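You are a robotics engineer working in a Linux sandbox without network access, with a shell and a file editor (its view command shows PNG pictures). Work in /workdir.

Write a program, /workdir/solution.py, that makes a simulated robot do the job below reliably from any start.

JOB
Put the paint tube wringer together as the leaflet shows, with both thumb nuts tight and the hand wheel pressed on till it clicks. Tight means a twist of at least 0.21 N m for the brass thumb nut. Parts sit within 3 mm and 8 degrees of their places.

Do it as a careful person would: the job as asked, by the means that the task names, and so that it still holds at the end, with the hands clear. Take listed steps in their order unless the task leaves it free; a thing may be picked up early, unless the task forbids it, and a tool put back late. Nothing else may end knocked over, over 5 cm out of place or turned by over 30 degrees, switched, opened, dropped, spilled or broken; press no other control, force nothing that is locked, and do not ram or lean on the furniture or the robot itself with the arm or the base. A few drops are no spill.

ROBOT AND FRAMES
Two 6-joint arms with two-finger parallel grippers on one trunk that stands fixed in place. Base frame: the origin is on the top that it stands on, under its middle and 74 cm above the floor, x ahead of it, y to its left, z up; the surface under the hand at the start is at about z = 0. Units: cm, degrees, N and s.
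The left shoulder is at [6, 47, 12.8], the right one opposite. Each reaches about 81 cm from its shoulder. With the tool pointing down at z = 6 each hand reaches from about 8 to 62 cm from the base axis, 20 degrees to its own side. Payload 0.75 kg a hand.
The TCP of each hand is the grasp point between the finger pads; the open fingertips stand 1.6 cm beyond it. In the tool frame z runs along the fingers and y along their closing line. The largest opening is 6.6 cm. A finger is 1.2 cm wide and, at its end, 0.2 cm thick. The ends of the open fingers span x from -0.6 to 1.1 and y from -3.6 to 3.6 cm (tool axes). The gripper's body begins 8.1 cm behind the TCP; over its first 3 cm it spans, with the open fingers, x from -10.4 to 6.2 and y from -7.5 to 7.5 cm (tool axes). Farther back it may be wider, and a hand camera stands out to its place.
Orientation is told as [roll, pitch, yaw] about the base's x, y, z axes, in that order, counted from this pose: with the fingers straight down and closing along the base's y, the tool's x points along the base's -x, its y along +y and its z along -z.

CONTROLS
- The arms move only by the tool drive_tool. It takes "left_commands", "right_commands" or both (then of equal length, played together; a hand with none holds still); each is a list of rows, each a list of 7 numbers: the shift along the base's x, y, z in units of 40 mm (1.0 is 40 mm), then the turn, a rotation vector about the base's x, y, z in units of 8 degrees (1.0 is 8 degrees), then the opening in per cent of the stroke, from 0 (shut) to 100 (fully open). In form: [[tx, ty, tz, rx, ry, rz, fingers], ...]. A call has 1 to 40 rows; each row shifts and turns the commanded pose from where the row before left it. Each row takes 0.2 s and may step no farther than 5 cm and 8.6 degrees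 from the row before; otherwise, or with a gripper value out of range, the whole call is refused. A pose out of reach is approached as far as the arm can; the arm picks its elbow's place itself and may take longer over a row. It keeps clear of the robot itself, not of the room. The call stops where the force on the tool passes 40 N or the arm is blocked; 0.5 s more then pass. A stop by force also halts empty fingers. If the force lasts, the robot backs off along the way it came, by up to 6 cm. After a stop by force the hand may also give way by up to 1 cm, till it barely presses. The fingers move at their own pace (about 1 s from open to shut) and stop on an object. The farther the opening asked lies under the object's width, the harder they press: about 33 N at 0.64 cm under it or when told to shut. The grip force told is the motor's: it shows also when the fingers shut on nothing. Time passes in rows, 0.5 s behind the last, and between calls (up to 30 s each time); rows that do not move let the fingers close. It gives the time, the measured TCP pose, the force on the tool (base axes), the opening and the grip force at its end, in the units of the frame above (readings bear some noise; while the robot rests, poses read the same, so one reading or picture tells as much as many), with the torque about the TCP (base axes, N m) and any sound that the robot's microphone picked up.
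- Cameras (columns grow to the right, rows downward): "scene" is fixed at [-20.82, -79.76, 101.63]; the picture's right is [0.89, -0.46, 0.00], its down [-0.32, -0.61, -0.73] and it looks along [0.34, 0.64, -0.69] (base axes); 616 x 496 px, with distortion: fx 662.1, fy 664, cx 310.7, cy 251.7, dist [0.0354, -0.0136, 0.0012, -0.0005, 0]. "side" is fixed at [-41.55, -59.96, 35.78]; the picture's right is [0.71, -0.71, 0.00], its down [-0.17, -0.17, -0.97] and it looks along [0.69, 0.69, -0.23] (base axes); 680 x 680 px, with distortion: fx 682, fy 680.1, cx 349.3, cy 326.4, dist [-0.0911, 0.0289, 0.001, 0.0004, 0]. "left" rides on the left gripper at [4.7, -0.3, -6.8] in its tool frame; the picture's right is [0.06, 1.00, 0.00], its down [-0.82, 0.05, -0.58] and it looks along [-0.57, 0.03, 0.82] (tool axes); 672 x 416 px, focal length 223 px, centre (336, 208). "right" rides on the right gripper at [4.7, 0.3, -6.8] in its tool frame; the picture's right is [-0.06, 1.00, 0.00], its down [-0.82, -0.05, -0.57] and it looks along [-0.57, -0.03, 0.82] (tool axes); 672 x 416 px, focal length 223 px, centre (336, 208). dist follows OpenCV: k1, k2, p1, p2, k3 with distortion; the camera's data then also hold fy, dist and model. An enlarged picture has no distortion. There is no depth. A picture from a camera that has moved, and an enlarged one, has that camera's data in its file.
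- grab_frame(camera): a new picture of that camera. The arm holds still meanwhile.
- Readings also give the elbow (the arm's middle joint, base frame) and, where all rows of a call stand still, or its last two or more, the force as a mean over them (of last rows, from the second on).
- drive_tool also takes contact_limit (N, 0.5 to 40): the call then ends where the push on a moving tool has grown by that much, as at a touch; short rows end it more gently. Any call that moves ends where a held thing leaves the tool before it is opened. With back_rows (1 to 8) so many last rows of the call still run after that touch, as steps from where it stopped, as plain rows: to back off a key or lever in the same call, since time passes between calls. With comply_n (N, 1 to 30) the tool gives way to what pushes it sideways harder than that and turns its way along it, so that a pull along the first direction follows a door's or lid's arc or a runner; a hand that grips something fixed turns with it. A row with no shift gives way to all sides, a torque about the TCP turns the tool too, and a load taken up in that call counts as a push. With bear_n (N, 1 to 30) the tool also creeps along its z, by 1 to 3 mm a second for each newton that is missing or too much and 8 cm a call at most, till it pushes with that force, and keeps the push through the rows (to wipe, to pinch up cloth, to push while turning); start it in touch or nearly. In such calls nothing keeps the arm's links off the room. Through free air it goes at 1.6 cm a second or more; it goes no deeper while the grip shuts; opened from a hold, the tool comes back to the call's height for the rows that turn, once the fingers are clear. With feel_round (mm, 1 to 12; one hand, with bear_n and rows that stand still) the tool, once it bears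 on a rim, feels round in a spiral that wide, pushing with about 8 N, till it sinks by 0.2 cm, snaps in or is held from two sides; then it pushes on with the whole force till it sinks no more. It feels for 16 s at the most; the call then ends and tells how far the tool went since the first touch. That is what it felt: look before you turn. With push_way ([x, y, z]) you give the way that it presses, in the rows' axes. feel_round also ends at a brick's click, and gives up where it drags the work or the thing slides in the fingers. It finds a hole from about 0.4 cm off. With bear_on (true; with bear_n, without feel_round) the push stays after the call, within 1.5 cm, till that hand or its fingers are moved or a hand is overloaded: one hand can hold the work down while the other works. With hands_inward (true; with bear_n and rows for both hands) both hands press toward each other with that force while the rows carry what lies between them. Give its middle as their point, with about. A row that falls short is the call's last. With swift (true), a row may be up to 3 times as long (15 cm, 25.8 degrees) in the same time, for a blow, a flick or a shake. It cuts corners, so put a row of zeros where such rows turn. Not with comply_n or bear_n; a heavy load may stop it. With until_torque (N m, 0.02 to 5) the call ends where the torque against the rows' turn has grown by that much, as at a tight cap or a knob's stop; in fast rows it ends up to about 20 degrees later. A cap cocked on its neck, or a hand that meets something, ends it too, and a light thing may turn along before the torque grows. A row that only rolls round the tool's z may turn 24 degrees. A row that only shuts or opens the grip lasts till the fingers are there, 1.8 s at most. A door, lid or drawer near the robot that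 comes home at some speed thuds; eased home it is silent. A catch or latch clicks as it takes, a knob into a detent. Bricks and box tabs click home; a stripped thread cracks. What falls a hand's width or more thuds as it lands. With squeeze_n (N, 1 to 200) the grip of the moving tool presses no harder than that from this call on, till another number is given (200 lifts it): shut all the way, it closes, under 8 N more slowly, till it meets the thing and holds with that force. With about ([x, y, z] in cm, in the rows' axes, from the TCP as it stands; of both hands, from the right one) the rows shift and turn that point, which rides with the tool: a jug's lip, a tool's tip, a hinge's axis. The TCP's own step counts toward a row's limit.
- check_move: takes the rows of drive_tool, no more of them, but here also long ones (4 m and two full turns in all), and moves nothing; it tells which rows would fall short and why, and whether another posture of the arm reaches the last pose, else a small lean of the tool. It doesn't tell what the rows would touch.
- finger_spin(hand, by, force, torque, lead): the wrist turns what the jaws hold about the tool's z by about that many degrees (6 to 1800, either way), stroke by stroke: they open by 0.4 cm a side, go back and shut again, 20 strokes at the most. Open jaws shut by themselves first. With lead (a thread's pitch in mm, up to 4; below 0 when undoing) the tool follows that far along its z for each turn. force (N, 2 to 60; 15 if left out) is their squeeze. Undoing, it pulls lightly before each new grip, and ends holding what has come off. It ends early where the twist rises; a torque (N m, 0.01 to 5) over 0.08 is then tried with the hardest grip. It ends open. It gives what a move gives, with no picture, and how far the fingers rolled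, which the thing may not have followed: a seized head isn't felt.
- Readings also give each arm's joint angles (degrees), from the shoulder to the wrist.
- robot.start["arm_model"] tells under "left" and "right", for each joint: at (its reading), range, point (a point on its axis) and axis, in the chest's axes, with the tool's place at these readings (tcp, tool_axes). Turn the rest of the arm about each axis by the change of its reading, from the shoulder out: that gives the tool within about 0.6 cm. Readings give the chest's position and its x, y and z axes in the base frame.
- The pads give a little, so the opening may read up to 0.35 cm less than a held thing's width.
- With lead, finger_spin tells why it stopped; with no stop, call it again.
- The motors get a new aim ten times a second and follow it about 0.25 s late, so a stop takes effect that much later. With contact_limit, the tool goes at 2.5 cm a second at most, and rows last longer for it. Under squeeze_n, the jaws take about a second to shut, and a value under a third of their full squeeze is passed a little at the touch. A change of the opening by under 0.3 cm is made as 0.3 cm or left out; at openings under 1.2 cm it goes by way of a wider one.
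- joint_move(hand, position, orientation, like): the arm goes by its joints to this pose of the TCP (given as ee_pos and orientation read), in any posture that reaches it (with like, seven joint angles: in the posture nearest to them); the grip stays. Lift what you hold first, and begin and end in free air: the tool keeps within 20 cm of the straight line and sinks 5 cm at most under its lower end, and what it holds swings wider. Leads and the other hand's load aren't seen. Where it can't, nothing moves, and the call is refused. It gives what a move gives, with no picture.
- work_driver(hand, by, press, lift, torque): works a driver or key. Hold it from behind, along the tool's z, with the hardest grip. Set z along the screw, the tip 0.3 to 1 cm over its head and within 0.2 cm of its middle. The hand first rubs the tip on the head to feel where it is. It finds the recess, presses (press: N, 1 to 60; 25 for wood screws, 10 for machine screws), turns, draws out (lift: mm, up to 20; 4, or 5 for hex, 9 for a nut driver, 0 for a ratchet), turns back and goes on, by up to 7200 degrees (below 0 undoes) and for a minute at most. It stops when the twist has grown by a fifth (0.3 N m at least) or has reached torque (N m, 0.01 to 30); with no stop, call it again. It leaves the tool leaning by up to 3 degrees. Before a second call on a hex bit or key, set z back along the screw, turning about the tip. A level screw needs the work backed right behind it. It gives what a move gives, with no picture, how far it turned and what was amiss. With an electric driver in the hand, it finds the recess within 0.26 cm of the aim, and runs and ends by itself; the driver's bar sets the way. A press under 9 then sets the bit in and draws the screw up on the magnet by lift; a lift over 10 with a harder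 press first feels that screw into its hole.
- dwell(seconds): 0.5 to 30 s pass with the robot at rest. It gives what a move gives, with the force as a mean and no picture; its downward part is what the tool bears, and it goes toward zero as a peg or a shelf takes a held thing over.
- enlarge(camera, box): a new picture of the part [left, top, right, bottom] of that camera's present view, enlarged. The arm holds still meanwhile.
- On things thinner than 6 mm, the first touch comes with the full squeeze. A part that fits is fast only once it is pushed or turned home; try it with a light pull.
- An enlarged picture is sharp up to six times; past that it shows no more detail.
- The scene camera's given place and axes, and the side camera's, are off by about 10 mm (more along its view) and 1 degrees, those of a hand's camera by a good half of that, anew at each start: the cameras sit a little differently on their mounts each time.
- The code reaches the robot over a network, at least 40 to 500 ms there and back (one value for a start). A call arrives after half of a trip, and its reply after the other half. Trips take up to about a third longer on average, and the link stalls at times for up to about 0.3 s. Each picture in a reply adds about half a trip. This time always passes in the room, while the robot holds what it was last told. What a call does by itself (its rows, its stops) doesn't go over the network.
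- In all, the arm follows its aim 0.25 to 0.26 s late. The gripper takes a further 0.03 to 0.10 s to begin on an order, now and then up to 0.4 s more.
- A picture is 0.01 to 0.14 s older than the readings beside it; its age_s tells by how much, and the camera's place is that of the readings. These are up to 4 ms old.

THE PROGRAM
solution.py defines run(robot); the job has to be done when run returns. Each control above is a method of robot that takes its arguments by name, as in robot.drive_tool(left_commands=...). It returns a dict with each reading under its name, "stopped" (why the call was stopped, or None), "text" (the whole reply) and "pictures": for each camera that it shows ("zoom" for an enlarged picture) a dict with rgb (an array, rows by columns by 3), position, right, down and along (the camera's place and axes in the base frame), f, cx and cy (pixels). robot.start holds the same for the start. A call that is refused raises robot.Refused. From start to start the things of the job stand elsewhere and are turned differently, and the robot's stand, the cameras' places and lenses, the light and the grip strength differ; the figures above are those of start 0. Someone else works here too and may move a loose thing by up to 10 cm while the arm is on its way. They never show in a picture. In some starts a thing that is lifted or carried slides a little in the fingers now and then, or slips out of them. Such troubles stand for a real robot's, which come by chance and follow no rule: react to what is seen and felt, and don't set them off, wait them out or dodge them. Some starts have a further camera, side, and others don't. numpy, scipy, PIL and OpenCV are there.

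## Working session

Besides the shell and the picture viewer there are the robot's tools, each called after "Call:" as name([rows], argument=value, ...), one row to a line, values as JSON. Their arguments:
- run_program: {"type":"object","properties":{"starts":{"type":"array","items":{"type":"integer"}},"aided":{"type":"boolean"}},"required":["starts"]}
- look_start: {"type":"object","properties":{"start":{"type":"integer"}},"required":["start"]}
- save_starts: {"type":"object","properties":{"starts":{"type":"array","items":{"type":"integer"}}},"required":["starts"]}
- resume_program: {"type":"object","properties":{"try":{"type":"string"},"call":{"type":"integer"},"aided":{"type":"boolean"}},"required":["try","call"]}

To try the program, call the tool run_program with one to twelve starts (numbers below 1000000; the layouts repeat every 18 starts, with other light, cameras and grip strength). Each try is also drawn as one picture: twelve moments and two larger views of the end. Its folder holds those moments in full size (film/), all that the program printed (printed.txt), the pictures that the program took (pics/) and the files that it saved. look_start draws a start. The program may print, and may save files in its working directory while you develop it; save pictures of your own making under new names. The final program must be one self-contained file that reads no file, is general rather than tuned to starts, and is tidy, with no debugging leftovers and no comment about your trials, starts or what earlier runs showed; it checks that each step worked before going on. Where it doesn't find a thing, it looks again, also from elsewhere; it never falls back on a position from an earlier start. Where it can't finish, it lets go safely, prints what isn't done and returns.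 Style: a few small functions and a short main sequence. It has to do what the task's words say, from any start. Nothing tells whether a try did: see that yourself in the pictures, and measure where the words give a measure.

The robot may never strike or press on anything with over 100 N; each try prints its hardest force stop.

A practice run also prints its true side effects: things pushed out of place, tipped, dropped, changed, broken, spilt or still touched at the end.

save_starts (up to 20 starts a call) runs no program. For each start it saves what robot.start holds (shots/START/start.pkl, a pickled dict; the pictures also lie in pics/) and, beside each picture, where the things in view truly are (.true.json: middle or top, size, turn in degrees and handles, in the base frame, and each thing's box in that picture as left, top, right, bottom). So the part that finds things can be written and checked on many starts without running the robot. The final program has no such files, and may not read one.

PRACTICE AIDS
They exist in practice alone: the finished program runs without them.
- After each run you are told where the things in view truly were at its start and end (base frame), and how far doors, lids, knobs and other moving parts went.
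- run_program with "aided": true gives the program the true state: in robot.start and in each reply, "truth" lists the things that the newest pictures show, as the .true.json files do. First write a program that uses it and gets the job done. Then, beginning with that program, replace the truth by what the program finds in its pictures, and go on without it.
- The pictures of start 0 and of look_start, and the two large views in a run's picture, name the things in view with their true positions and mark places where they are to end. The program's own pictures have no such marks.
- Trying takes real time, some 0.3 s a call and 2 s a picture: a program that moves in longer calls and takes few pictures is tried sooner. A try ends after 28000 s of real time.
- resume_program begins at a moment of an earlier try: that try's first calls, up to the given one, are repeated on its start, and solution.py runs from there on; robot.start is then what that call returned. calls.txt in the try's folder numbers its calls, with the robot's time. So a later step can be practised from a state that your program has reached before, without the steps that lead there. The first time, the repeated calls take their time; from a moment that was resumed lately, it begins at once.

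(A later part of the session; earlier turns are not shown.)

```bash
cd /workdir && ls -la . src dev runs | head -120 && wc -l src/*.py && cat src/a_geo.py src/b_pic.py
```

```text
.:
total 52
drwxr-xr-x  9 agent agent  4096 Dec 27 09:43 .
drwxr-xr-x 22 root  root   4096 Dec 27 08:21 ..
drwxr-xr-x  2 agent agent  4096 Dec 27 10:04 dev
drwxr-xr-x  2 agent agent  4096 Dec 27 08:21 pics
drwxr-xr-x 35 agent agent  4096 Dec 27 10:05 runs
drwxr-xr-x 20 agent agent  4096 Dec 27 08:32 shots
-rw-r--r--  1 agent agent 16119 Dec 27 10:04 solution.py
drwxr-xr-x  2 agent agent  4096 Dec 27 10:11 src
drwxr-xr-x  3 agent agent  4096 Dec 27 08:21 start0
drwxr-xr-x  2 agent agent  4096 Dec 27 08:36 v

dev:
total 148160
drwxr-xr-x 2 agent agent     4096 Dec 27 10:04 .
drwxr-xr-x 9 agent agent     4096 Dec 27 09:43 ..
-rw-r--r-- 1 agent agent     1044 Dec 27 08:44 an1.py
-rw-r--r-- 1 agent agent     1480 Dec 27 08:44 an2.py
-rw-r--r-- 1 agent agent      652 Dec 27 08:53 an3.py
-rw-r--r-- 1 agent agent     3905 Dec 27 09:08 arm0.py
-rw-r--r-- 1 agent agent     1661 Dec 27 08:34 base0.py
-rw-r--r-- 1 agent agent     4342 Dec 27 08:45 base1.py
-rw-r--r-- 1 agent agent     2586 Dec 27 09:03 bundle.py
-rw-r--r-- 1 agent agent     3552 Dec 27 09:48 c1.pkl
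-rw-r--r-- 1 agent agent      482 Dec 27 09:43 c1.py
-rw-r--r-- 1 agent agent 58767426 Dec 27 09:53 c2.pkl
-rw-r--r-- 1 agent agent     2095 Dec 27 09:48 c2.py
-rw-r--r-- 1 agent agent 92355793 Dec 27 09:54 c3.pkl
-rw-r--r-- 1 agent agent     2229 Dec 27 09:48 c3.py
-rw-r--r-- 1 agent agent     1404 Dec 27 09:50 c4.py
-rw-r--r-- 1 agent agent     1862 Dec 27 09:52 c5.py
-rw-r--r-- 1 agent agent      721 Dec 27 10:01 c6.py
-rw-r--r-- 1 agent agent      650 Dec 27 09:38 d12.py
-rw-r--r-- 1 agent agent      656 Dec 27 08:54 f1.py
-rw-r--r-- 1 agent agent     2140 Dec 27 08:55 f2.py
-rw-r--r-- 1 agent agent     1935 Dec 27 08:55 f3.py
-rw-r--r-- 1 agent agent     1176 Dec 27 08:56 f4.py
-rw-r--r-- 1 agent agent     1252 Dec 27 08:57 f5.py
-rw-r--r-- 1 agent agent   196195 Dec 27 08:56 frame_fit.pkl
-rw-r--r-- 1 agent agent   196280 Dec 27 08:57 frame_fit2.pkl
-rw-r--r-- 1 agent agent      778 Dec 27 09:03 g1.pkl
-rw-r--r-- 1 agent agent     1188 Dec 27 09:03 g1.py
-rw-r--r-- 1 agent agent     2275 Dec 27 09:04 g2.pkl
-rw-r--r-- 1 agent agent     2709 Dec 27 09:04 g2.py
-rw-r--r-- 1 agent agent    11341 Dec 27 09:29 geo.py
-rw-r--r-- 1 agent agent     1418 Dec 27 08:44 kin0.py
-rw-r--r-- 1 agent agent     1250 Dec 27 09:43 lib.py
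-rw-r--r-- 1 agent agent      757 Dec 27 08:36 mont.py
-rw-r--r-- 1 agent agent     5481 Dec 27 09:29 p1.pkl
-rw-r--r-- 1 agent agent     3498 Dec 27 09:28 p1.py
-rw-r--r-- 1 agent agent     6833 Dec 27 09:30 p2.pkl
-rw-r--r-- 1 agent agent      888 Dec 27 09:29 p2.py
-rw-r--r-- 1 agent agent     2953 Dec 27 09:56 s1.py
-rw-r--r-- 1 agent agent     1990 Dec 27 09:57 s2.py
-rw-r--r-- 1 agent agent     1528 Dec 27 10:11 t.py
-rw-r--r-- 1 agent agent      647 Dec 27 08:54 viz.py
-rw-r--r-- 1 agent agent     2989 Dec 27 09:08 x1.py
-rw-r--r-- 1 agent agent     2132 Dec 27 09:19 x2.py
-rw-r--r-- 1 agent agent     1227 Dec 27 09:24 x3.py
-rw-r--r-- 1 agent agent     2440 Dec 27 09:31 x4.py
-rw-r--r-- 1 agent agent      873 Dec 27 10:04 x5.py

runs:
total 140
drwxr-xr-x 35 agent agent 4096 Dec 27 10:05 .
drwxr-xr-x  9 agent agent 4096 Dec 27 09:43 ..
drwxr-xr-x  4 agent agent 4096 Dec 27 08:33 002_start0
drwxr-xr-x  4 agent agent 4096 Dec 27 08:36 003_start0
drwxr-xr-x  4 agent agent 4096 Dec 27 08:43 004_start0
drwxr-xr-x  4 agent agent 4096 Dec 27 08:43 004_start1
drwxr-xr-x  4 agent agent 4096 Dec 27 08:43 004_start4
drwxr-xr-x  4 agent agent 4096 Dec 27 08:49 005_start0
drwxr-xr-x  4 agent agent 4096 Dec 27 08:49 005_start2
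drwxr-xr-x  4 agent agent 4096 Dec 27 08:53 006_start0
drwxr-xr-x  4 agent agent 4096 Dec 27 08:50 006_start1
drwxr-xr-x  4 agent agent 4096 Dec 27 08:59 007_start0
drwxr-xr-x  4 agent agent 4096 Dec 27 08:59 007_start1
drwxr-xr-x  4 agent agent 4096 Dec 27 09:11 008_start0
drwxr-xr-x  4 agent agent 4096 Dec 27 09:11 008_start1
drwxr-xr-x  4 agent agent 4096 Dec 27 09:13 008_start2
drwxr-xr-x  4 agent agent 4096 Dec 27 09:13 008_start3
drwxr-xr-x  4 agent agent 4096 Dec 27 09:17 009_start2
drwxr-xr-x  4 agent agent 4096 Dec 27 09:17 009_start3
drwxr-xr-x  4 agent agent 4096 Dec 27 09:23 010_start2
drwxr-xr-x  4 agent agent 4096 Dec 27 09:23 010_start3
drwxr-xr-x  4 agent agent 4096 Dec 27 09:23 010_start5
drwxr-xr-x  4 agent agent 4096 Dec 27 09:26 011_start2
drwxr-xr-x  4 agent agent 4096 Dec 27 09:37 012_start1
drwxr-xr-x  4 agent agent 4096 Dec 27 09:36 012_start10
drwxr-xr-x  4 agent agent 4096 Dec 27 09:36 012_start14
drwxr-xr-x  4 agent agent 4096 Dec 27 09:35 012_start17
drwxr-xr-x  4 agent agent 4096 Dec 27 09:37 012_start3
drwxr-xr-x  4 agent agent 4096 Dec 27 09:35 012_start4
drwxr-xr-x  4 agent agent 4096 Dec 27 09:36 012_start6
drwxr-xr-x  4 agent agent 4096 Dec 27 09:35 012_start7
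drwxr-xr-x  4 agent agent 4096 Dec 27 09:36 012_start8
drwxr-xr-x  4 agent agent 4096 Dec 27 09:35 012_start9
drwxr-xr-x  4 agent agent 4096 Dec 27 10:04 013_start0
drwxr-xr-x  4 agent agent 4096 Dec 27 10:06 014_start0

src:
total 68
drwxr-xr-x 2 agent agent 4096 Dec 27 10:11 .
drwxr-xr-x 9 agent agent 4096 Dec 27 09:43 ..
-rw-r--r-- 1 agent agent 5237 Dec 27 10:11 a_geo.py
-rw-r--r-- 1 agent agent 7663 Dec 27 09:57 b_pic.py
-rw-r--r-- 1 agent agent 9500 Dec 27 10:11 c_shapes.py
-rw-r--r-- 1 agent agent 8058 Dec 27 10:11 d_kin.py
-rw-r--r-- 1 agent agent 8029 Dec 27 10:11 e_cal.py
-rw-r--r-- 1 agent agent 4303 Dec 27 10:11 f_see.py
-rw-r--r-- 1 agent agent 7329 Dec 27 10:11 g_pick.py
  140 src/a_geo.py
  146 src/b_pic.py
  182 src/c_shapes.py
  164 src/d_kin.py
  152 src/e_cal.py
   83 src/f_see.py
  158 src/g_pick.py
 1025 total
import collections
import copy
import dataclasses
import functools
import itertools

import cv2
import numpy as np
from scipy.optimize import least_squares
from scipy.spatial import ConvexHull
from scipy.spatial.transform import Rotation

X, Y, Z = np.eye(3)


# ---------------------------------------------------------------- poses

def unit(v):
    return v / np.linalg.norm(v, axis=-1, keepdims=True)


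def turn(axis, degrees):
    return Rotation.from_rotvec(np.radians(degrees) * np.asarray(axis, float)).as_matrix()


def rotvec(R):
    return Rotation.from_matrix(R).as_rotvec()


def pose(p=(0, 0, 0), R=np.eye(3)):
    T = np.eye(4)
    T[:3, :3], T[:3, 3] = R, p
    return T


def inv(T):
    return pose(-T[:3, :3].T @ T[:3, 3], T[:3, :3].T)


def apply(T, points):
    return np.asarray(points, float) @ T[:3, :3].T + T[:3, 3]


def twist(T):
    """A pose as six numbers: shift and rotation vector."""
    return np.r_[T[:3, 3], rotvec(T[:3, :3])]


def untwist(v):
    return pose(v[:3], Rotation.from_rotvec(v[3:]).as_matrix())


def between(a, b):
    """The angle between two directions, in degrees."""
    return np.degrees(np.arctan2(np.linalg.norm(np.cross(a, b)), a @ b))


def onto(a, b):
    """The least turn that takes direction a to direction b."""
    return turn(unit(np.cross(a, b) + 1e-12), between(a, b))


# ---------------------------------------------------------------- shapes

def box(x, y, z):
    return np.array([(a, b, c) for a in x for b in y for c in z], float)


def lathe(rings, at=(0, 0), sides=40):
    """Corners of a convex round body about z, from (height, radius) pairs."""
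    a = np.arange(sides) * 2 * np.pi / sides
    return np.vstack([np.c_[at[0] + r * np.cos(a), at[1] + r * np.sin(a), np.full(sides, z)] for z, r in rings])


class Shape:
    """A union of convex bodies, with points along its edges to compare with pictures."""

    def __init__(self, bodies, spacing, holes=(), plain=()):
        hulls = [ConvexHull(b) for b in [*bodies, *plain]]
        self.corners = np.vstack([h.points[h.vertices] for h in hulls])
        self.radius = np.linalg.norm(np.ptp(self.corners, axis=0)) / 2
        self.planes = [np.unique(h.equations.round(6), axis=0) for h in hulls]
        rows = [self.edge_points(h, spacing) for h in hulls[:len(bodies)]]
        rows = np.vstack(rows) if rows else np.zeros((0, 12))
        rows = rows[self.stands_out(rows)]
        for centre, radius, up in holes:
            a = np.linspace(0, 2 * np.pi, int(12 * radius / spacing) + 8, endpoint=False)
            out = np.c_[np.cos(a), np.sin(a), 0 * a]
            rows = np.vstack([rows, np.c_[centre + radius * out, np.cross(Z, out), np.tile(np.r_[0, 0, up, 0, 0, up], (len(a), 1))]])
        self.rows = rows
        self.keep(slice(None))

    def keep(self, which):
        self.points, self.along, self.n1, self.n2 = np.split(self.rows[which], 4, axis=1)
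        bend = (self.n1 * self.n2).sum(1)
        self.sharp = (bend < 0.915) | (bend > 0.999999)

    @staticmethod
    def edge_points(hull, spacing):
        rows, normals = [], hull.equations[:, :3]
        for i, (corners, beside) in enumerate(zip(hull.simplices, hull.neighbors)):
            for k, j in enumerate(beside):
                if j > i and normals[i] @ normals[j] < 0.9999:
                    a, b = hull.points[np.delete(corners, k)]
                    n = int(np.linalg.norm(b - a) / spacing + (0.618 * len(rows)) % 1) or int(len(rows) % 2 == 0)
                    t = (np.arange(n)[:, None] + 0.5) / max(n, 1)
                    rows.append(np.c_[a + t * (b - a), np.tile(np.r_[unit(b - a), normals[i], normals[j]], (n, 1))])
        return np.vstack(rows)

    def stands_out(self, rows):
        """Tells the edges of the union from those that are buried or lie flush with another body."""
        p, along, n1, n2 = np.split(rows, 4, axis=1)
        filled = 0
        for a in (np.arange(16) + 0.5) * np.pi / 8:
            filled = filled + self.inside(p + 0.01 * (np.cos(a) * n1 + np.sin(a) * np.cross(along, n1)))
        covered = self.inside(p + 0.01 * unit(n1 + n2))
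        return (filled < 16) & ((filled < 8) | (filled > 9) | (~covered & ((n1 * n2).sum(1) > 0.9)))

    def inside(self, points, margin=0.0):
        hit = np.zeros(len(points), bool)
        for planes in self.planes:
            hit |= (points @ planes[:, :3].T + planes[:, 3]).max(1) < margin
        return hit

    def hides(self, eye, points, margin=-0.015):
        """Which of the points this shape hides from the eye (all in its own axes)."""
        hidden = np.zeros(len(points), bool)
        for planes in self.planes:
            start = planes[:, :3] @ eye + planes[:, 3] - margin
            rate = (points - eye) @ planes[:, :3].T
            t = -start / np.where(abs(rate) < 1e-9, 1e-9, rate)
            hidden |= np.where(rate < 0, t, 0).max(1) < np.where(rate >= 0, t, 1).min(1).clip(max=1)
        return hidden

    def facing(self, eye):
        """Edge points that show from the eye if nothing is in the way, and which of them are outline."""
        a, b = ((eye - self.points) * self.n1).sum(1) > 0, ((eye - self.points) * self.n2).sum(1) > 0
        return (a != b) | (a & b & self.sharp), a != b


# ---------------------------------------------------------------- pictures

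class View:
    """One picture, the pose of its camera, and the (shape, pose) of things that may be in the way."""

    def __init__(self, picture, camera, cover=()):
        self.rgb, self.camera, self.eye, self.cover = np.ascontiguousarray(picture['rgb']), camera, camera[:3, 3], list(cover)
        self.f, self.centre = picture['f'], np.array([picture['cx'], picture['cy']]) - 0.5
        self.size = np.array(self.rgb.shape[1::-1])
        self.tone = np.sqrt(self.rgb.astype(np.float32) / np.float32(max(np.percentile(self.rgb[::4, ::4], 90), 60)) + 0.01)
        self.blurred = {}

    def smooth(self, sigma):
        if sigma not in self.blurred:
            self.blurred[sigma] = cv2.GaussianBlur(self.tone, (0, 0), sigma)
        return self.blurred[sigma]

    def project(self, points):
        c = (points - self.eye) @ self.camera[:3, :3]
        return self.centre + self.f * c[..., :2] / np.maximum(c[..., 2:], 0.3)

    def ray(self, pixel):
        d = (np.asarray(pixel, float) - self.centre) / self.f
        return unit(np.concatenate([d, np.ones_like(d[..., :1])], -1)) @ self.camera[:3, :3].T

    def shows(self, points):
        pixels = self.project(points)
        seen = ((pixels > 3) & (pixels < self.size - 4)).all(-1)
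        for shape, T in self.cover:
            seen[seen] = ~shape.hides(apply(inv(T), self.eye), apply(inv(T), points[seen]))
        return seen


def sample(image, pixels):
    return cv2.remap(image, pixels.astype(np.float32), None, cv2.INTER_LINEAR, borderMode=cv2.BORDER_REPLICATE)


def shown(view, shape, T, most=1400):
    """Indices of the shape's edge points that the view would show at pose T."""
    eye = apply(inv(T), view.eye)
    index = np.flatnonzero(shape.facing(eye)[0])
    if len(index) > most:
        index = index[np.linspace(0, len(index) - 1, most).astype(int)]
    index = index[view.shows(apply(T, shape.points[index]))]
    return index[~shape.hides(eye, shape.points[index])]


def trace(view, shape, T, index):
    """Pixels of edge points, the directions across the edges, and how far each moves across per twist of the shape."""
    p, C = shape.points[index], inv(view.camera) @ T
    c, uv = apply(C, p), view.project(apply(T, p))
    across = unit(view.project(apply(T, p + 0.01 * shape.along[index])) - uv + 1e-12)[:, ::-1] * [-1, 1]
    g = view.f / c[:, 2:] * np.c_[across, -(across * c[:, :2]).sum(1) / c[:, 2]] @ C[:3, :3]
    return uv, across, np.c_[g, np.cross(p, g)]


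def steps_across(view, uv, across, reach):
    """Offsets along each point's cross line, and the strength of the colour step there (zero off the peaks)."""
    stride = max(1.0, reach / 12)
    s = np.arange(-int(reach / stride) - 2, int(reach / stride) + 3) * stride
    image, along = view.smooth(round(0.7 * stride, 1)), across[:, ::-1] * [-1, 1]
    profile = sum(sample(image, (uv + side * stride * along)[:, None] + s[:, None] * across[:, None]) for side in (-2, 0, 2))
    g = np.linalg.norm(profile[:, 2:] - profile[:, :-2], axis=2) / 3
    a, b, c = g[:, :-2], g[:, 1:-1], g[:, 2:]
    peak = (b > a) & (b >= c)
    offset = s[2:-2] + stride * 0.5 * (a - c) / np.minimum(a - 2 * b + c, -1e-9) * peak
    return offset, peak * b ** 2 / (b ** 2 + 0.05 ** 2)


def agreement(view, shape, T):
    """The share of the shape's edges that the picture bears out at pose T."""
    index = shown(view, shape, T)
    if len(index) < 12:
        return 0.0
    offset, strength = steps_across(view, *trace(view, shape, T, index)[:2], 3)
    return float((strength * np.exp(-0.5 * (offset / 1.2) ** 2)).max(1).mean())


def leeway(shift, degrees, axes=np.eye(3)):
    """How far a pose may be off along and about the given axes, as a covariance in the base frame."""
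    both = np.kron(np.eye(2), axes)
    return both @ np.diag(np.r_[np.ones(3) * shift, np.ones(3) * np.radians(degrees)] ** 2) @ both.T


def fit(view, shape, T, doubt, reaches=(16, 8, 4, 2.5), base=None):
    """Moves pose T till the shape's edges lie on the picture's, and gives the agreement and the pose.
    What the picture leaves open stays near base, within the doubt."""
    base = T if base is None else base
    both = np.kron(np.eye(2), base[:3, :3])
    hold = both.T @ np.linalg.inv(doubt) @ both
    for reach in reaches:
        index = shown(view, shape, T)
        if len(index) < 12:
            return 0.0, T
        uv, across, _ = trace(view, shape, T, index)
        offset, strength = steps_across(view, uv, across, reach)
        for sigma in reach * np.array([0.6, 0.5, 0.4, 0.3, 0.3]):
            now, _, J = trace(view, shape, T, index)
            miss = offset - ((now - uv) * across).sum(1)[:, None]
            like = strength * np.exp(-0.5 * (miss / sigma) ** 2)
            share = 60 / len(index) / sigma ** 2 * like / (like.sum(1, keepdims=True) + 0.15)
            T = T @ untwist(np.linalg.solve((J.T * share.sum(1)) @ J + hold, J.T @ (share * miss).sum(1) - hold @ twist(inv(base) @ T)))
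    return agreement(view, shape, T), T


def edge_maps(view, scale):
    """For eight directions, how strong an edge lies near each pixel of the picture shrunk by scale."""
    image = cv2.GaussianBlur(cv2.resize(view.tone, None, fx=1 / scale, fy=1 / scale, interpolation=cv2.INTER_AREA), (0, 0), 0.6)
    gx, gy = cv2.Sobel(image, -1, 1, 0) / 4, cv2.Sobel(image, -1, 0, 1) / 4
    xx, yy, xy = (gx * gx).sum(2), (gy * gy).sum(2), (gx * gy).sum(2)
    power, maps = xx + yy + 1e-9, []
    for a in np.arange(8) * np.pi / 8:
        aligned = (xx * np.cos(a) ** 2 + yy * np.sin(a) ** 2 + xy * np.sin(2 * a)) / power
        strength = (power / (power + 0.1 ** 2) * aligned ** 4).astype(np.float32)
        maps.append(cv2.GaussianBlur(cv2.dilate(strength, np.ones((2, 2))), (0, 0), 0.9))
    return np.array(maps)


def rank(view, shape, guesses, doubt):
    """Slides each guessed pose over the picture as far as the doubt allows. Gives (score, pose), best first, and the grain in pixels."""
    per_cm = view.f / np.mean([np.linalg.norm(T[:3, 3] - view.eye) for T in guesses])
    scale = max(1.0, per_cm * (2 * shape.radius) ** 0.7 / 36)
    n = int(np.linalg.eigvalsh(doubt[:3, :3])[-1] ** 0.5 * per_cm / scale / 1.5) + 1
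    shifts, pad = (np.mgrid[-n:n + 1, -n:n + 1].reshape(2, -1).T * 1.5).round().astype(int), 2 * n + 2
    maps, ranked = np.pad(edge_maps(view, scale), ((0, 0), (pad, pad), (pad, pad))), []
    for T in guesses:
        index = shown(view, shape, T, most=140)
        if len(index) >= 20:
            uv, across, _ = trace(view, shape, T, index)
            u, v = ((uv + 0.5) / scale + 0.5).astype(int).T + pad
            k = (np.arctan2(across[:, 1], across[:, 0]) * 8 / np.pi).round().astype(int) % 8
            score = maps.take(np.ravel_multi_index((k, v, u), maps.shape) + (shifts @ [1, maps.shape[2]])[:, None]).sum(1) / (len(index) + 10)
            middle = apply(T, shape.points[index].mean(0))
            J = (view.project(middle + 0.01 * np.eye(3)) - view.project(middle)).T / 0.01
            slide = doubt[:3, :3] @ J.T @ np.linalg.solve(J @ doubt[:3, :3] @ J.T, scale * shifts[score.argmax()])
            ranked.append((score.max(), pose(slide) @ T))
    return sorted(ranked, key=lambda r: -r[0]), scale


def search(view, shape, guesses, doubt, keep=6):
    """The agreement and the pose of the best fit that the guesses lead to."""
    ranked, scale = rank(view, shape, guesses, doubt)
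    fits = [fit(view, shape, T, doubt, np.maximum(scale * np.array([4, 2.5, 1.5, 1, 0]), 2.5)) for _, T in ranked[:keep]]
    return max(fits, key=lambda r: r[0], default=(0.0, guesses[0]))
```

```bash
cd /workdir && cat src/c_shapes.py src/d_kin.py
```

```text
# ---------------------------------------------------------------- the wringer's shapes (cm)

BOARD_TOP, BASE_TOP, SLOT_FLOOR, POST_TOP, STUD_TOP = 0.6, 2.0, 5.2, 10.5, 12.3
SLOT_X, POST_Y, STUD_X, DOWEL_X = 1.95, 4.5, 1.5, -3.45


def frame_shape():
    """Its origin lies on the table, under the middle of its base."""
    rounding = [(0.38 * (1 - np.cos(a)), BASE_TOP - 0.38 * (1 - np.sin(a))) for a in np.radians(np.arange(0, 91, 22.5))] + [(0, BOARD_TOP)]
    bodies = [np.vstack([box((i - 6.42, 6.42 - i), (i - 7.51, 7.51 - i), (z - 1e-4,)) for i, z in rounding])]
    for s in (1, -1):
        y = s * POST_Y
        bodies.append(box((SLOT_X - 0.645, SLOT_X + 0.645), (y - 0.495, y + 0.495), (BASE_TOP, SLOT_FLOOR)))
        for e in (1, -1):
            bodies.append(np.vstack([box(SLOT_X + e * np.array([0.645, 2.19]), (y - 0.495, y + 0.495), (BASE_TOP, POST_TOP - 0.23)),
                                     box(SLOT_X + e * np.array([0.83, 2.19]), (y - 0.41, y + 0.41), (POST_TOP,))]))
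        bodies.append(lathe([(POST_TOP, 0.29), (STUD_TOP - 0.13, 0.29), (STUD_TOP - 0.01, 0.2)], (SLOT_X - s * STUD_X, y), 24))
        bodies.append(lathe([(BASE_TOP, 0.39), (3.07, 0.39), (3.38, 0.28)], (DOWEL_X, s * 1.6), 24))
    shape = Shape(bodies, 0.15)
    shape.keep(shape.points[:, 2] > BASE_TOP - 0.39)
    return shape


@functools.cache
def fingers_shape(width):
    """Both fingers at this opening, in the tool's axes. Only their ends have edges that are worth comparing."""
    def section(s, x, y, z):
        return box(x, s * (width / 2 + np.array(y)), (z,))
    ends = [np.vstack([section(s, (-0.145, 0.855), (0, 0.144), 1.6), section(s, (-1.8, 1.76), (0.46, 2.21), -3)]) for s in (1, -1)]
    roots = [np.vstack([section(s, (-1.5, 1.7), (0.35, 1.9), -2), section(s, (-2.6, 3), (0.2, 4), -6.5)]) for s in (1, -1)]
    shape = Shape(ends, 0.1, plain=roots)
    shape.keep(shape.points[:, 2] > -1.6)
    return shape


def block_shape():
    """The flanges run along x."""
    body = np.vstack([box((-0.6, 0.6), (-0.565, 0.565), (-0.6, 0.6)), box((-0.5, 0.5), (-0.565, 0.565), (-0.7, 0.7))])
    flange = np.vstack([box((-1.05, 1.05), (0.565,), (-0.35, 0.35)), box((-1.05, 1.05), (0.645, 0.875), (-0.43, 0.43))])
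    return Shape([body, flange, -flange], 0.05)


def nut_shape():
    bodies = [lathe([(-0.7, 0.99), (-0.3, 0.99)]), lathe([(-0.3, 1.32), (-0.2, 1.385), (0.6, 1.385), (0.7, 1.33)])]
    return Shape(bodies, 0.06, holes=[((0, 0, 0.7 * s), 0.32, s) for s in (1, -1)])


def wheel_shape():
    bodies, a = [lathe([(-1.5, 1.0), (0.2, 1.0)])], np.radians(np.r_[-15:16:5, 165:196:5])
    for b in a + np.arange(6)[:, None] * np.pi / 6:
        r = 2.32 + 0.074 * np.cos(12 * a)
        bodies.append(np.vstack([np.c_[(r - i) * np.cos(b), (r - i) * np.sin(b), 0 * b + z] for z, i in ((0.1, 0.19), (0.3, 0), (1.3, 0), (1.5, 0.19))]))
    return Shape(bodies, 0.08)


def roller_shape(stub):
    """It lies along y, the stub toward -y."""
    bodies = [lathe([(-3.3, 1.08), (-3.21, 1.24), (3.21, 1.24), (3.3, 1.08)]), lathe([(-3.9, 0.78), (3.9, 0.78)]), lathe([(-5.6, 0.6), (5.6, 0.6)])]
    bodies += stub * [lathe([(5.6, 0.39), (7.15, 0.39), (7.28, 0.3)])]
    return Shape([b @ turn(X, 90).T for b in bodies], 0.1)


def plate_shape():
    return Shape([box((-2.3, 2.3), (-5.7, 5.7), (-0.4, 0.4))], 0.1, holes=[((-s * STUD_X, s * POST_Y, 0.4 * u), 0.375, u) for s in (1, -1) for u in (1, -1)])


def bed_shape():
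    return Shape([box((-1.7, 1.7), (-2.8, 2.8), (-2.4, 2.4))], 0.1)


def leaflet_shape():
    """The printed face of the easel; its origin lies on the table, under the ridge."""
    return Shape([np.vstack([box((-9.65, -9.5), (-21, 21), (0,)), box((0, 0.15), (-21, 21), (26.5,))])], 0.5)


FRAME, LEAFLET = frame_shape(), leaflet_shape()


# ---------------------------------------------------------------- the parts

FINGERTIP, WIDEST = 1.6, 6.6
Grip = collections.namedtuple('Grip', 'pose width cost final')


def grips(across, width, depths, leans, final=(), middle=0 * Z):
    """Tool poses in a part's axes. The fingers close across one axis, lean about it, and reach some depth past the middle.
    With the final leans, the best first, the part can be fitted."""
    found = []
    for y, lean, depth in itertools.product((across, -across), leans, depths):
        z = turn(across, lean) @ -Z
        cost = depths.index(depth) + (abs(lean - final[0]) / 15 if lean in final else 0)
        found.append(Grip(pose(middle + (depth - FINGERTIP) * z, np.c_[np.cross(y, z), y, z]), width, cost, lean in final))
    return found


def spins(axis, count):
    return [turn(axis, 360 * k / count) for k in range(count)]


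@dataclasses.dataclass(eq=False)
class Kind:
    shape: Shape
    twins: list  # turns that leave it looking the same
    rests: list  # how it can lie on a flat top, the right way up first
    leans: list  # how else it may be found lying
    grips: list
    keys: list  # its points that first meet the frame
    entry: float  # how far short of its place they meet it
    play: float  # how closely they have to be lined up
    axis: np.ndarray = None  # set if its turn about this axis doesn't matter
    free: float = 0.0  # how far short of its place it is let go

    def height(self, R):
        return -(self.shape.corners @ R[2]).min()

    def headings(self, lies):
        """The given ways of lying at all headings that look different."""
        found = []
        for R in [H @ L for L in lies for H in spins(Z, 48 if self.shape.radius > 4 else 24)]:
            if not found or np.einsum('fij,tij->ft', found, R @ np.array(self.twins)).max() < 2.999:
                found.append(R)
        return found

    def align(self, R, to):
        """Orientation R, turned as little as will make the part look as it does at orientation to."""
        to = max((to @ S for S in self.twins), key=lambda W: (W * R).sum())
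        return to if self.axis is None else onto(R @ self.axis, to @ self.axis) @ R


UPRIGHT, ROUND, HALF = np.eye(3), range(-165, 181, 15), range(-75, 91, 15)
FLIPS = [UPRIGHT, turn(Z, 180), turn(X, 180), turn(Y, 180)]
ROLLER = dict(rests=[UPRIGHT], leans=[], grips=grips(X, 2.48, [0.6], range(-30, 31, 10), (0, -10, 10)),
              keys=[(0, -POST_Y, -0.6), (0, POST_Y, -0.6)], play=0.07, axis=Y)
BRASS_ROLLER = Kind(roller_shape(True), [UPRIGHT], entry=5.3, **ROLLER)
STEEL_ROLLER = Kind(roller_shape(False), spins(Z, 2), entry=2.7, **ROLLER)
BLOCK = dict(shape=block_shape(), twins=FLIPS, rests=[UPRIGHT, turn(X, 90), turn(Y, 90)], leans=[turn(X, 28), turn(Y, 28)],
             grips=grips(Y, 1.75, [0.4, 0.15], HALF, (0, -15, 15, -30, 30)) + grips(X, 2.1, [0.4, 0.15], HALF),
             keys=[(-1, 0, -0.7), (1, 0, -0.7)], play=0.07, free=0.5)
SPACER_BLOCK, PRESSURE_BLOCK = Kind(entry=4.1, **BLOCK), Kind(entry=1.5, **BLOCK)
PLATE = Kind(plate_shape(), spins(Z, 2), [UPRIGHT, turn(Y, 90), turn(Y, 180)], [],
             grips(X, 4.6, [0.4, 0.1], range(-30, 31, 10), (0, -10, 10)) + grips(X, 4.6, [0.1], [180]) + grips(Y, 11.4, [], []),
             keys=[(-STUD_X, POST_Y, -0.4), (STUD_X, -POST_Y, -0.4)], entry=1.8, play=0.05)
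NUT = Kind(nut_shape(), spins(Z, 24), [UPRIGHT, turn(X, 90), turn(X, 180)], [turn(X, 20), turn(X, 52)],
           grips(X, 2.77, [0.55, 0.3], ROUND, (0,), 0.2 * Z), keys=[(0, 0, -0.7)], entry=1.0, play=0.035, axis=Z)
BED = Kind(bed_shape(), spins(Z, 2), [UPRIGHT, turn(X, 90), turn(Y, 90)], [],
           grips(Y, 5.6, [0], range(-30, 31, 15), (0, -15, 15), 0.9 * Z) + grips(X, 3.4, [0], range(-30, 31, 15), (), 0.9 * Z),
           keys=[(0, -1.6, -2.4), (0, 1.6, -2.4)], entry=1.4, play=0.05)
WHEEL = Kind(wheel_shape(), spins(Z, 12), [UPRIGHT, turn(X, 90) @ turn(Z, 15), turn(X, 180)], [turn(X, 53), turn(X, 53) @ turn(Z, 15)],
             [g._replace(pose=pose(R=turn(Z, 15)) @ g.pose) for g in grips(X, 4.7, [0.5], ROUND, (-45,), 0.8 * Z)],
             keys=[(0, 0, -1.5)], entry=1.7, play=0.04, axis=Z)


@dataclasses.dataclass(eq=False)
class Part:
    name: str
    kind: Kind
    place: np.ndarray  # where it belongs, in the frame's axes
    tint: tuple = (0, 1, 0, 9)  # two colour channels and the span of their ratio, for parts that differ only in colour
    hand: str = 'left'  # which hand fits it
    pose: np.ndarray = None  # where it was last seen lying
    fitted: bool = False

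    def looks_right(self, view, T):
        colour = np.median(sample(view.tone, view.project(apply(T, 0.5 * self.kind.shape.corners))[None])[0], axis=0)
        return self.tint[2] < colour[self.tint[0]] / colour[self.tint[1]] < self.tint[3]


def leaflet_steps():
    """The parts in the leaflet's order."""
    def in_slot(height, y=0.0):
        return pose([SLOT_X, y, SLOT_FLOOR + height])
    sides = (-POST_Y, POST_Y)
    return [Part('brass roller', BRASS_ROLLER, in_slot(0.6), (1, 2, 1.17, 9)),
            *[Part('white spacer block', SPACER_BLOCK, in_slot(1.9, y), (0, 1, 0, 1.2)) for y in sides],
            Part('steel roller', STEEL_ROLLER, in_slot(3.2), (1, 2, 0, 1.17)),
            *[Part('red pressure block', PRESSURE_BLOCK, in_slot(4.5, y), (0, 1, 1.2, 9)) for y in sides],
            Part('bridge plate', PLATE, pose([SLOT_X, 0, POST_TOP + 0.4])),
            *[Part('thumb nut', NUT, pose([SLOT_X - np.sign(y) * STUD_X, y, POST_TOP + 1.5])) for y in sides],
            Part('tube bed', BED, pose([DOWEL_X, 0, BASE_TOP + 2.4])),
            Part('hand wheel', WHEEL, in_slot(0.6, -7.1) @ pose(R=turn(X, 90) @ turn(Z, -15)), hand='right')]


# ---------------------------------------------------------------- the arms

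UPPER_ARM, FOREARM, WRIST, REACH = 30.594, 30.0, 20.0, 59.6
FLANGE = np.array([[0, 0, 1.0], [0, 1, 0], [-1, 0, 0]])
LOWEST, HIGHEST = np.radians([[-170, -160, -5, -120, 12, -168], [170, -12, 160, 120, 121, 168]])
LAG = np.radians([0.19, 1.12, 0.55, 0.21, 0.31, 0.2])  # how far friction holds each joint back from its aim
FOCAL, PICTURE, CRUISE = 223, np.array([672, 416]), 19.0


class Mishap(Exception):
    """A step didn't work; the part has to be looked for and taken again."""


def about(axis, angle):
    R, c, s = np.eye(3), np.cos(angle), np.sin(angle)
    i, j = (axis + 1) % 3, (axis + 2) % 3
    R[i, i], R[i, j], R[j, i], R[j, j] = c, -s, s, c
    return R


def downward(yaw=0.0, pitch=0.0, roll=0.0):
    return turn(Z, yaw) @ turn(Y, pitch) @ turn(X, roll) @ np.diag([-1.0, 1, -1])


def backed(T, distance):
    return T @ pose(-distance * Z)


def forward(shoulder, q):
    A = about(2, q[0]) @ about(1, q[1])
    B = A @ about(1, q[2])
    C = B @ about(0, q[3]) @ about(1, q[4]) @ about(0, q[5])
    return pose(shoulder + UPPER_ARM * A[:, 0] + FOREARM * B[:, 0] + WRIST * C[:, 0], C @ FLANGE)


def joints(shoulder, T):
    w = backed(T, WRIST)[:3, 3] - shoulder
    d = np.linalg.norm(w)
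    lift = np.arcsin(w[2] / d) + np.arccos(np.clip((UPPER_ARM ** 2 + d * d - FOREARM ** 2) / (2 * UPPER_ARM * d), -1, 1))
    bend = np.arccos(np.clip((d * d - UPPER_ARM ** 2 - FOREARM ** 2) / (2 * UPPER_ARM * FOREARM), -1, 1))
    swing = np.arctan2(w[1], w[0])
    M = (about(2, swing) @ about(1, bend - lift)).T @ T[:3, :3] @ FLANGE.T
    return np.array([swing, -lift, bend, np.arctan2(M[1, 0], -M[2, 0]), np.arccos(np.clip(M[0, 0], -1, 1)), np.arctan2(M[0, 1], M[0, 2])])


class Hand:
    """One arm with its gripper and camera. q is the joints as read, q + offsets as they truly are, q + slack as last ordered."""

    def __init__(self, robot, name, side):
        self.robot, self.name, self.side, self.shoulder = robot, name, side, np.array([6, 47 * side, 12.8])
        self.offsets, self.slack, self.opening = np.zeros(6), np.zeros(6), WIDEST
        self.part = self.held = self.grip = None  # what it holds, that part's pose in the tool's axes, and the grip as planned
        self.read(robot.start)
        camera = robot.start['pictures'][name]
        axes = Rotation.from_matrix(np.c_[camera['right'], camera['down'], camera['along']]).as_matrix()
        self.mount = inv(self.tool) @ pose(camera['position'], axes)

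    def read(self, reply):
        roll, pitch, yaw = reply[self.name + '_orientation']
        self.q = joints(self.shoulder, pose(reply[self.name + '_ee_pos'], downward(yaw, pitch, roll)))
        self.width, self.reply = reply[self.name + '_width'], reply

    def at(self, q):
        return forward(self.shoulder, q + self.offsets)

    @property
    def tool(self):
        return self.at(self.q)

    def solve(self, T):
        """The joint readings for pose T, or for the nearest pose at that height if T is too far."""
        w = backed(T, WRIST)[:3, 3] - self.shoulder
        short = min(0, np.sqrt(max(REACH ** 2 - w[2] ** 2, 1)) / np.hypot(*w[:2]) - 1)
        return joints(self.shoulder, pose(short * w * [1, 1, 0]) @ T) - self.offsets

    def reaches(self, T):
        q = self.solve(T)
        return np.linalg.norm(backed(T, WRIST)[:3, 3] - self.shoulder) < REACH - 0.8 and (q > LOWEST + 0.1).all() and (q < HIGHEST - 0.1).all()

    def play(self, rows, **options):
        for i in range(0, len(rows), 40):
            commands = [[*map(float, row), min(100.0, 100 * self.opening / WIDEST)] for row in rows[i:i + 40]]
            self.read(self.robot.drive_tool(**{self.name + '_commands': commands}, **options))
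            if self.reply['stopped']:
                break

    def drive(self, aims, **options):
        """Orders the joints through these aims, a row or more for each."""
        rows, last = [], self.q + self.slack
        for aim in aims:
            A, B = forward(self.shoulder, last), forward(self.shoulder, aim)
            step = np.r_[(B[:3, 3] - A[:3, 3]) / 4, np.degrees(rotvec(B[:3, :3] @ A[:3, :3].T)) / 8].round(7)
            n = int(max(np.linalg.norm(step[:3]) / 1.2, np.linalg.norm(step[3:]) / 1.05)) + 1
            rows, last = rows + [step / n] * n, aim
        self.play(rows, **options)
        self.slack = 0 * LAG if self.reply['stopped'] else last - self.q
        if self.part and self.width < self.grip.width / 2:
            raise Mishap('it left the fingers')

    def move(self, *poses, pace=3.5, free=True):
        """Goes straight from pose to pose, each joint's aim ahead by its lag. free says that nothing will be touched."""
        aims, last, slack = [], self.q, self.slack.clip(-LAG, LAG)
        for T in poses:
            start, goal = last, self.solve(T)
            a, b = self.at(start)[:3, 3], self.at(goal)[:3, 3]
            n = int(max(np.linalg.norm(b - a) / pace, abs(goal - start)[3:].max() / np.radians(7))) + 1
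            for t in np.r_[1:n, n - 0.5, n - 0.15, n] / n:
                q = self.solve(pose(a + t * (b - a), self.at(start + t * (goal - start))[:3, :3]))
                slack, last = (slack + 4 * (q - last)).clip(-LAG, LAG), q
                aims.append(q + slack)
        self.drive(aims)
        if self.reply['stopped']:
            raise Mishap('the arm was stopped: ' + str(self.reply['stopped']))
        if free:
            self.slack = np.where(abs(slack) < LAG, self.slack.clip(-LAG, LAG), slack)

    def travel(self, T):
        """Goes to T; unless it is close by, up and over everything."""
        def above(P):
            return pose(Z * max(0, CRUISE - P[2, 3])) @ P
        step = twist(inv(self.tool) @ T)
        near = np.linalg.norm(step[:3]) < 3 and np.linalg.norm(step[3:]) < 0.3
        self.move(*([] if near else [above(self.tool), above(T)]), T)

    def set_fingers(self, opening):
        self.opening = opening
        self.play([np.zeros(6)])

    def let_go(self, opening):
        self.part = None
        self.set_fingers(opening)

    def rates(self, points):
        """How points in the tool's axes move with each joint."""
        return np.array([apply(self.at(self.q + 1e-5 * e), points) - apply(self.tool, points) for e in np.eye(6)]) / 1e-5

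    def nudge(self, points, goals, way, play):
        """Lines points in the tool's axes up with their goals, seen along way. Friction holds the arm while its light joints are tapped."""
        def miss():
            return ((goals - apply(self.tool, points)) @ flat).ravel()
        flat, light = np.eye(3) - np.outer(way, way), np.array([1, 0, 0, 0, 1, 1])
        boost, before = np.zeros(6), np.zeros(6)
        self.drive([self.q])
        for _ in range(16):
            if np.linalg.norm(miss().reshape(-1, 3), axis=1).max() < play:
                break
            J, start = (self.rates(points) @ flat).reshape(6, -1).T * light, self.q
            step = np.linalg.solve(J.T @ J + 0.3 * np.eye(6), J.T @ miss())
            step *= abs(step) * np.linalg.norm(J, axis=0) / len(points) ** 0.5 > 0.45 * play
            boost *= step * before > 0
            tap = start + step + np.sign(step) * LAG * (0.9 + boost)
            self.drive([tap, tap, start + step / 2])
            boost, before = np.where((self.q - start) * np.sign(step) < 0.3 * abs(step), boost + 0.3, boost / 2), step

    def look(self, point, radius, cover=()):
        """A picture round a point, wide enough for a ball of that radius."""
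        camera = self.tool @ self.mount
        c = apply(inv(camera), point)
        half = PICTURE / 2 * np.clip(FOCAL * radius * np.linalg.norm(c) / c[2] ** 2 / (PICTURE[1] / 2), 1 / 6, 1)
        middle = np.clip(PICTURE / 2 + FOCAL * c[:2] / max(c[2], 1), half, PICTURE - half)
        reply = self.robot.enlarge(camera=self.name, box=[round(v) for v in (*(middle - half), *(middle + half))])
        return View(reply['pictures']['zoom'], camera, [(fingers_shape(round(self.width, 1)), self.tool), *cover])
```

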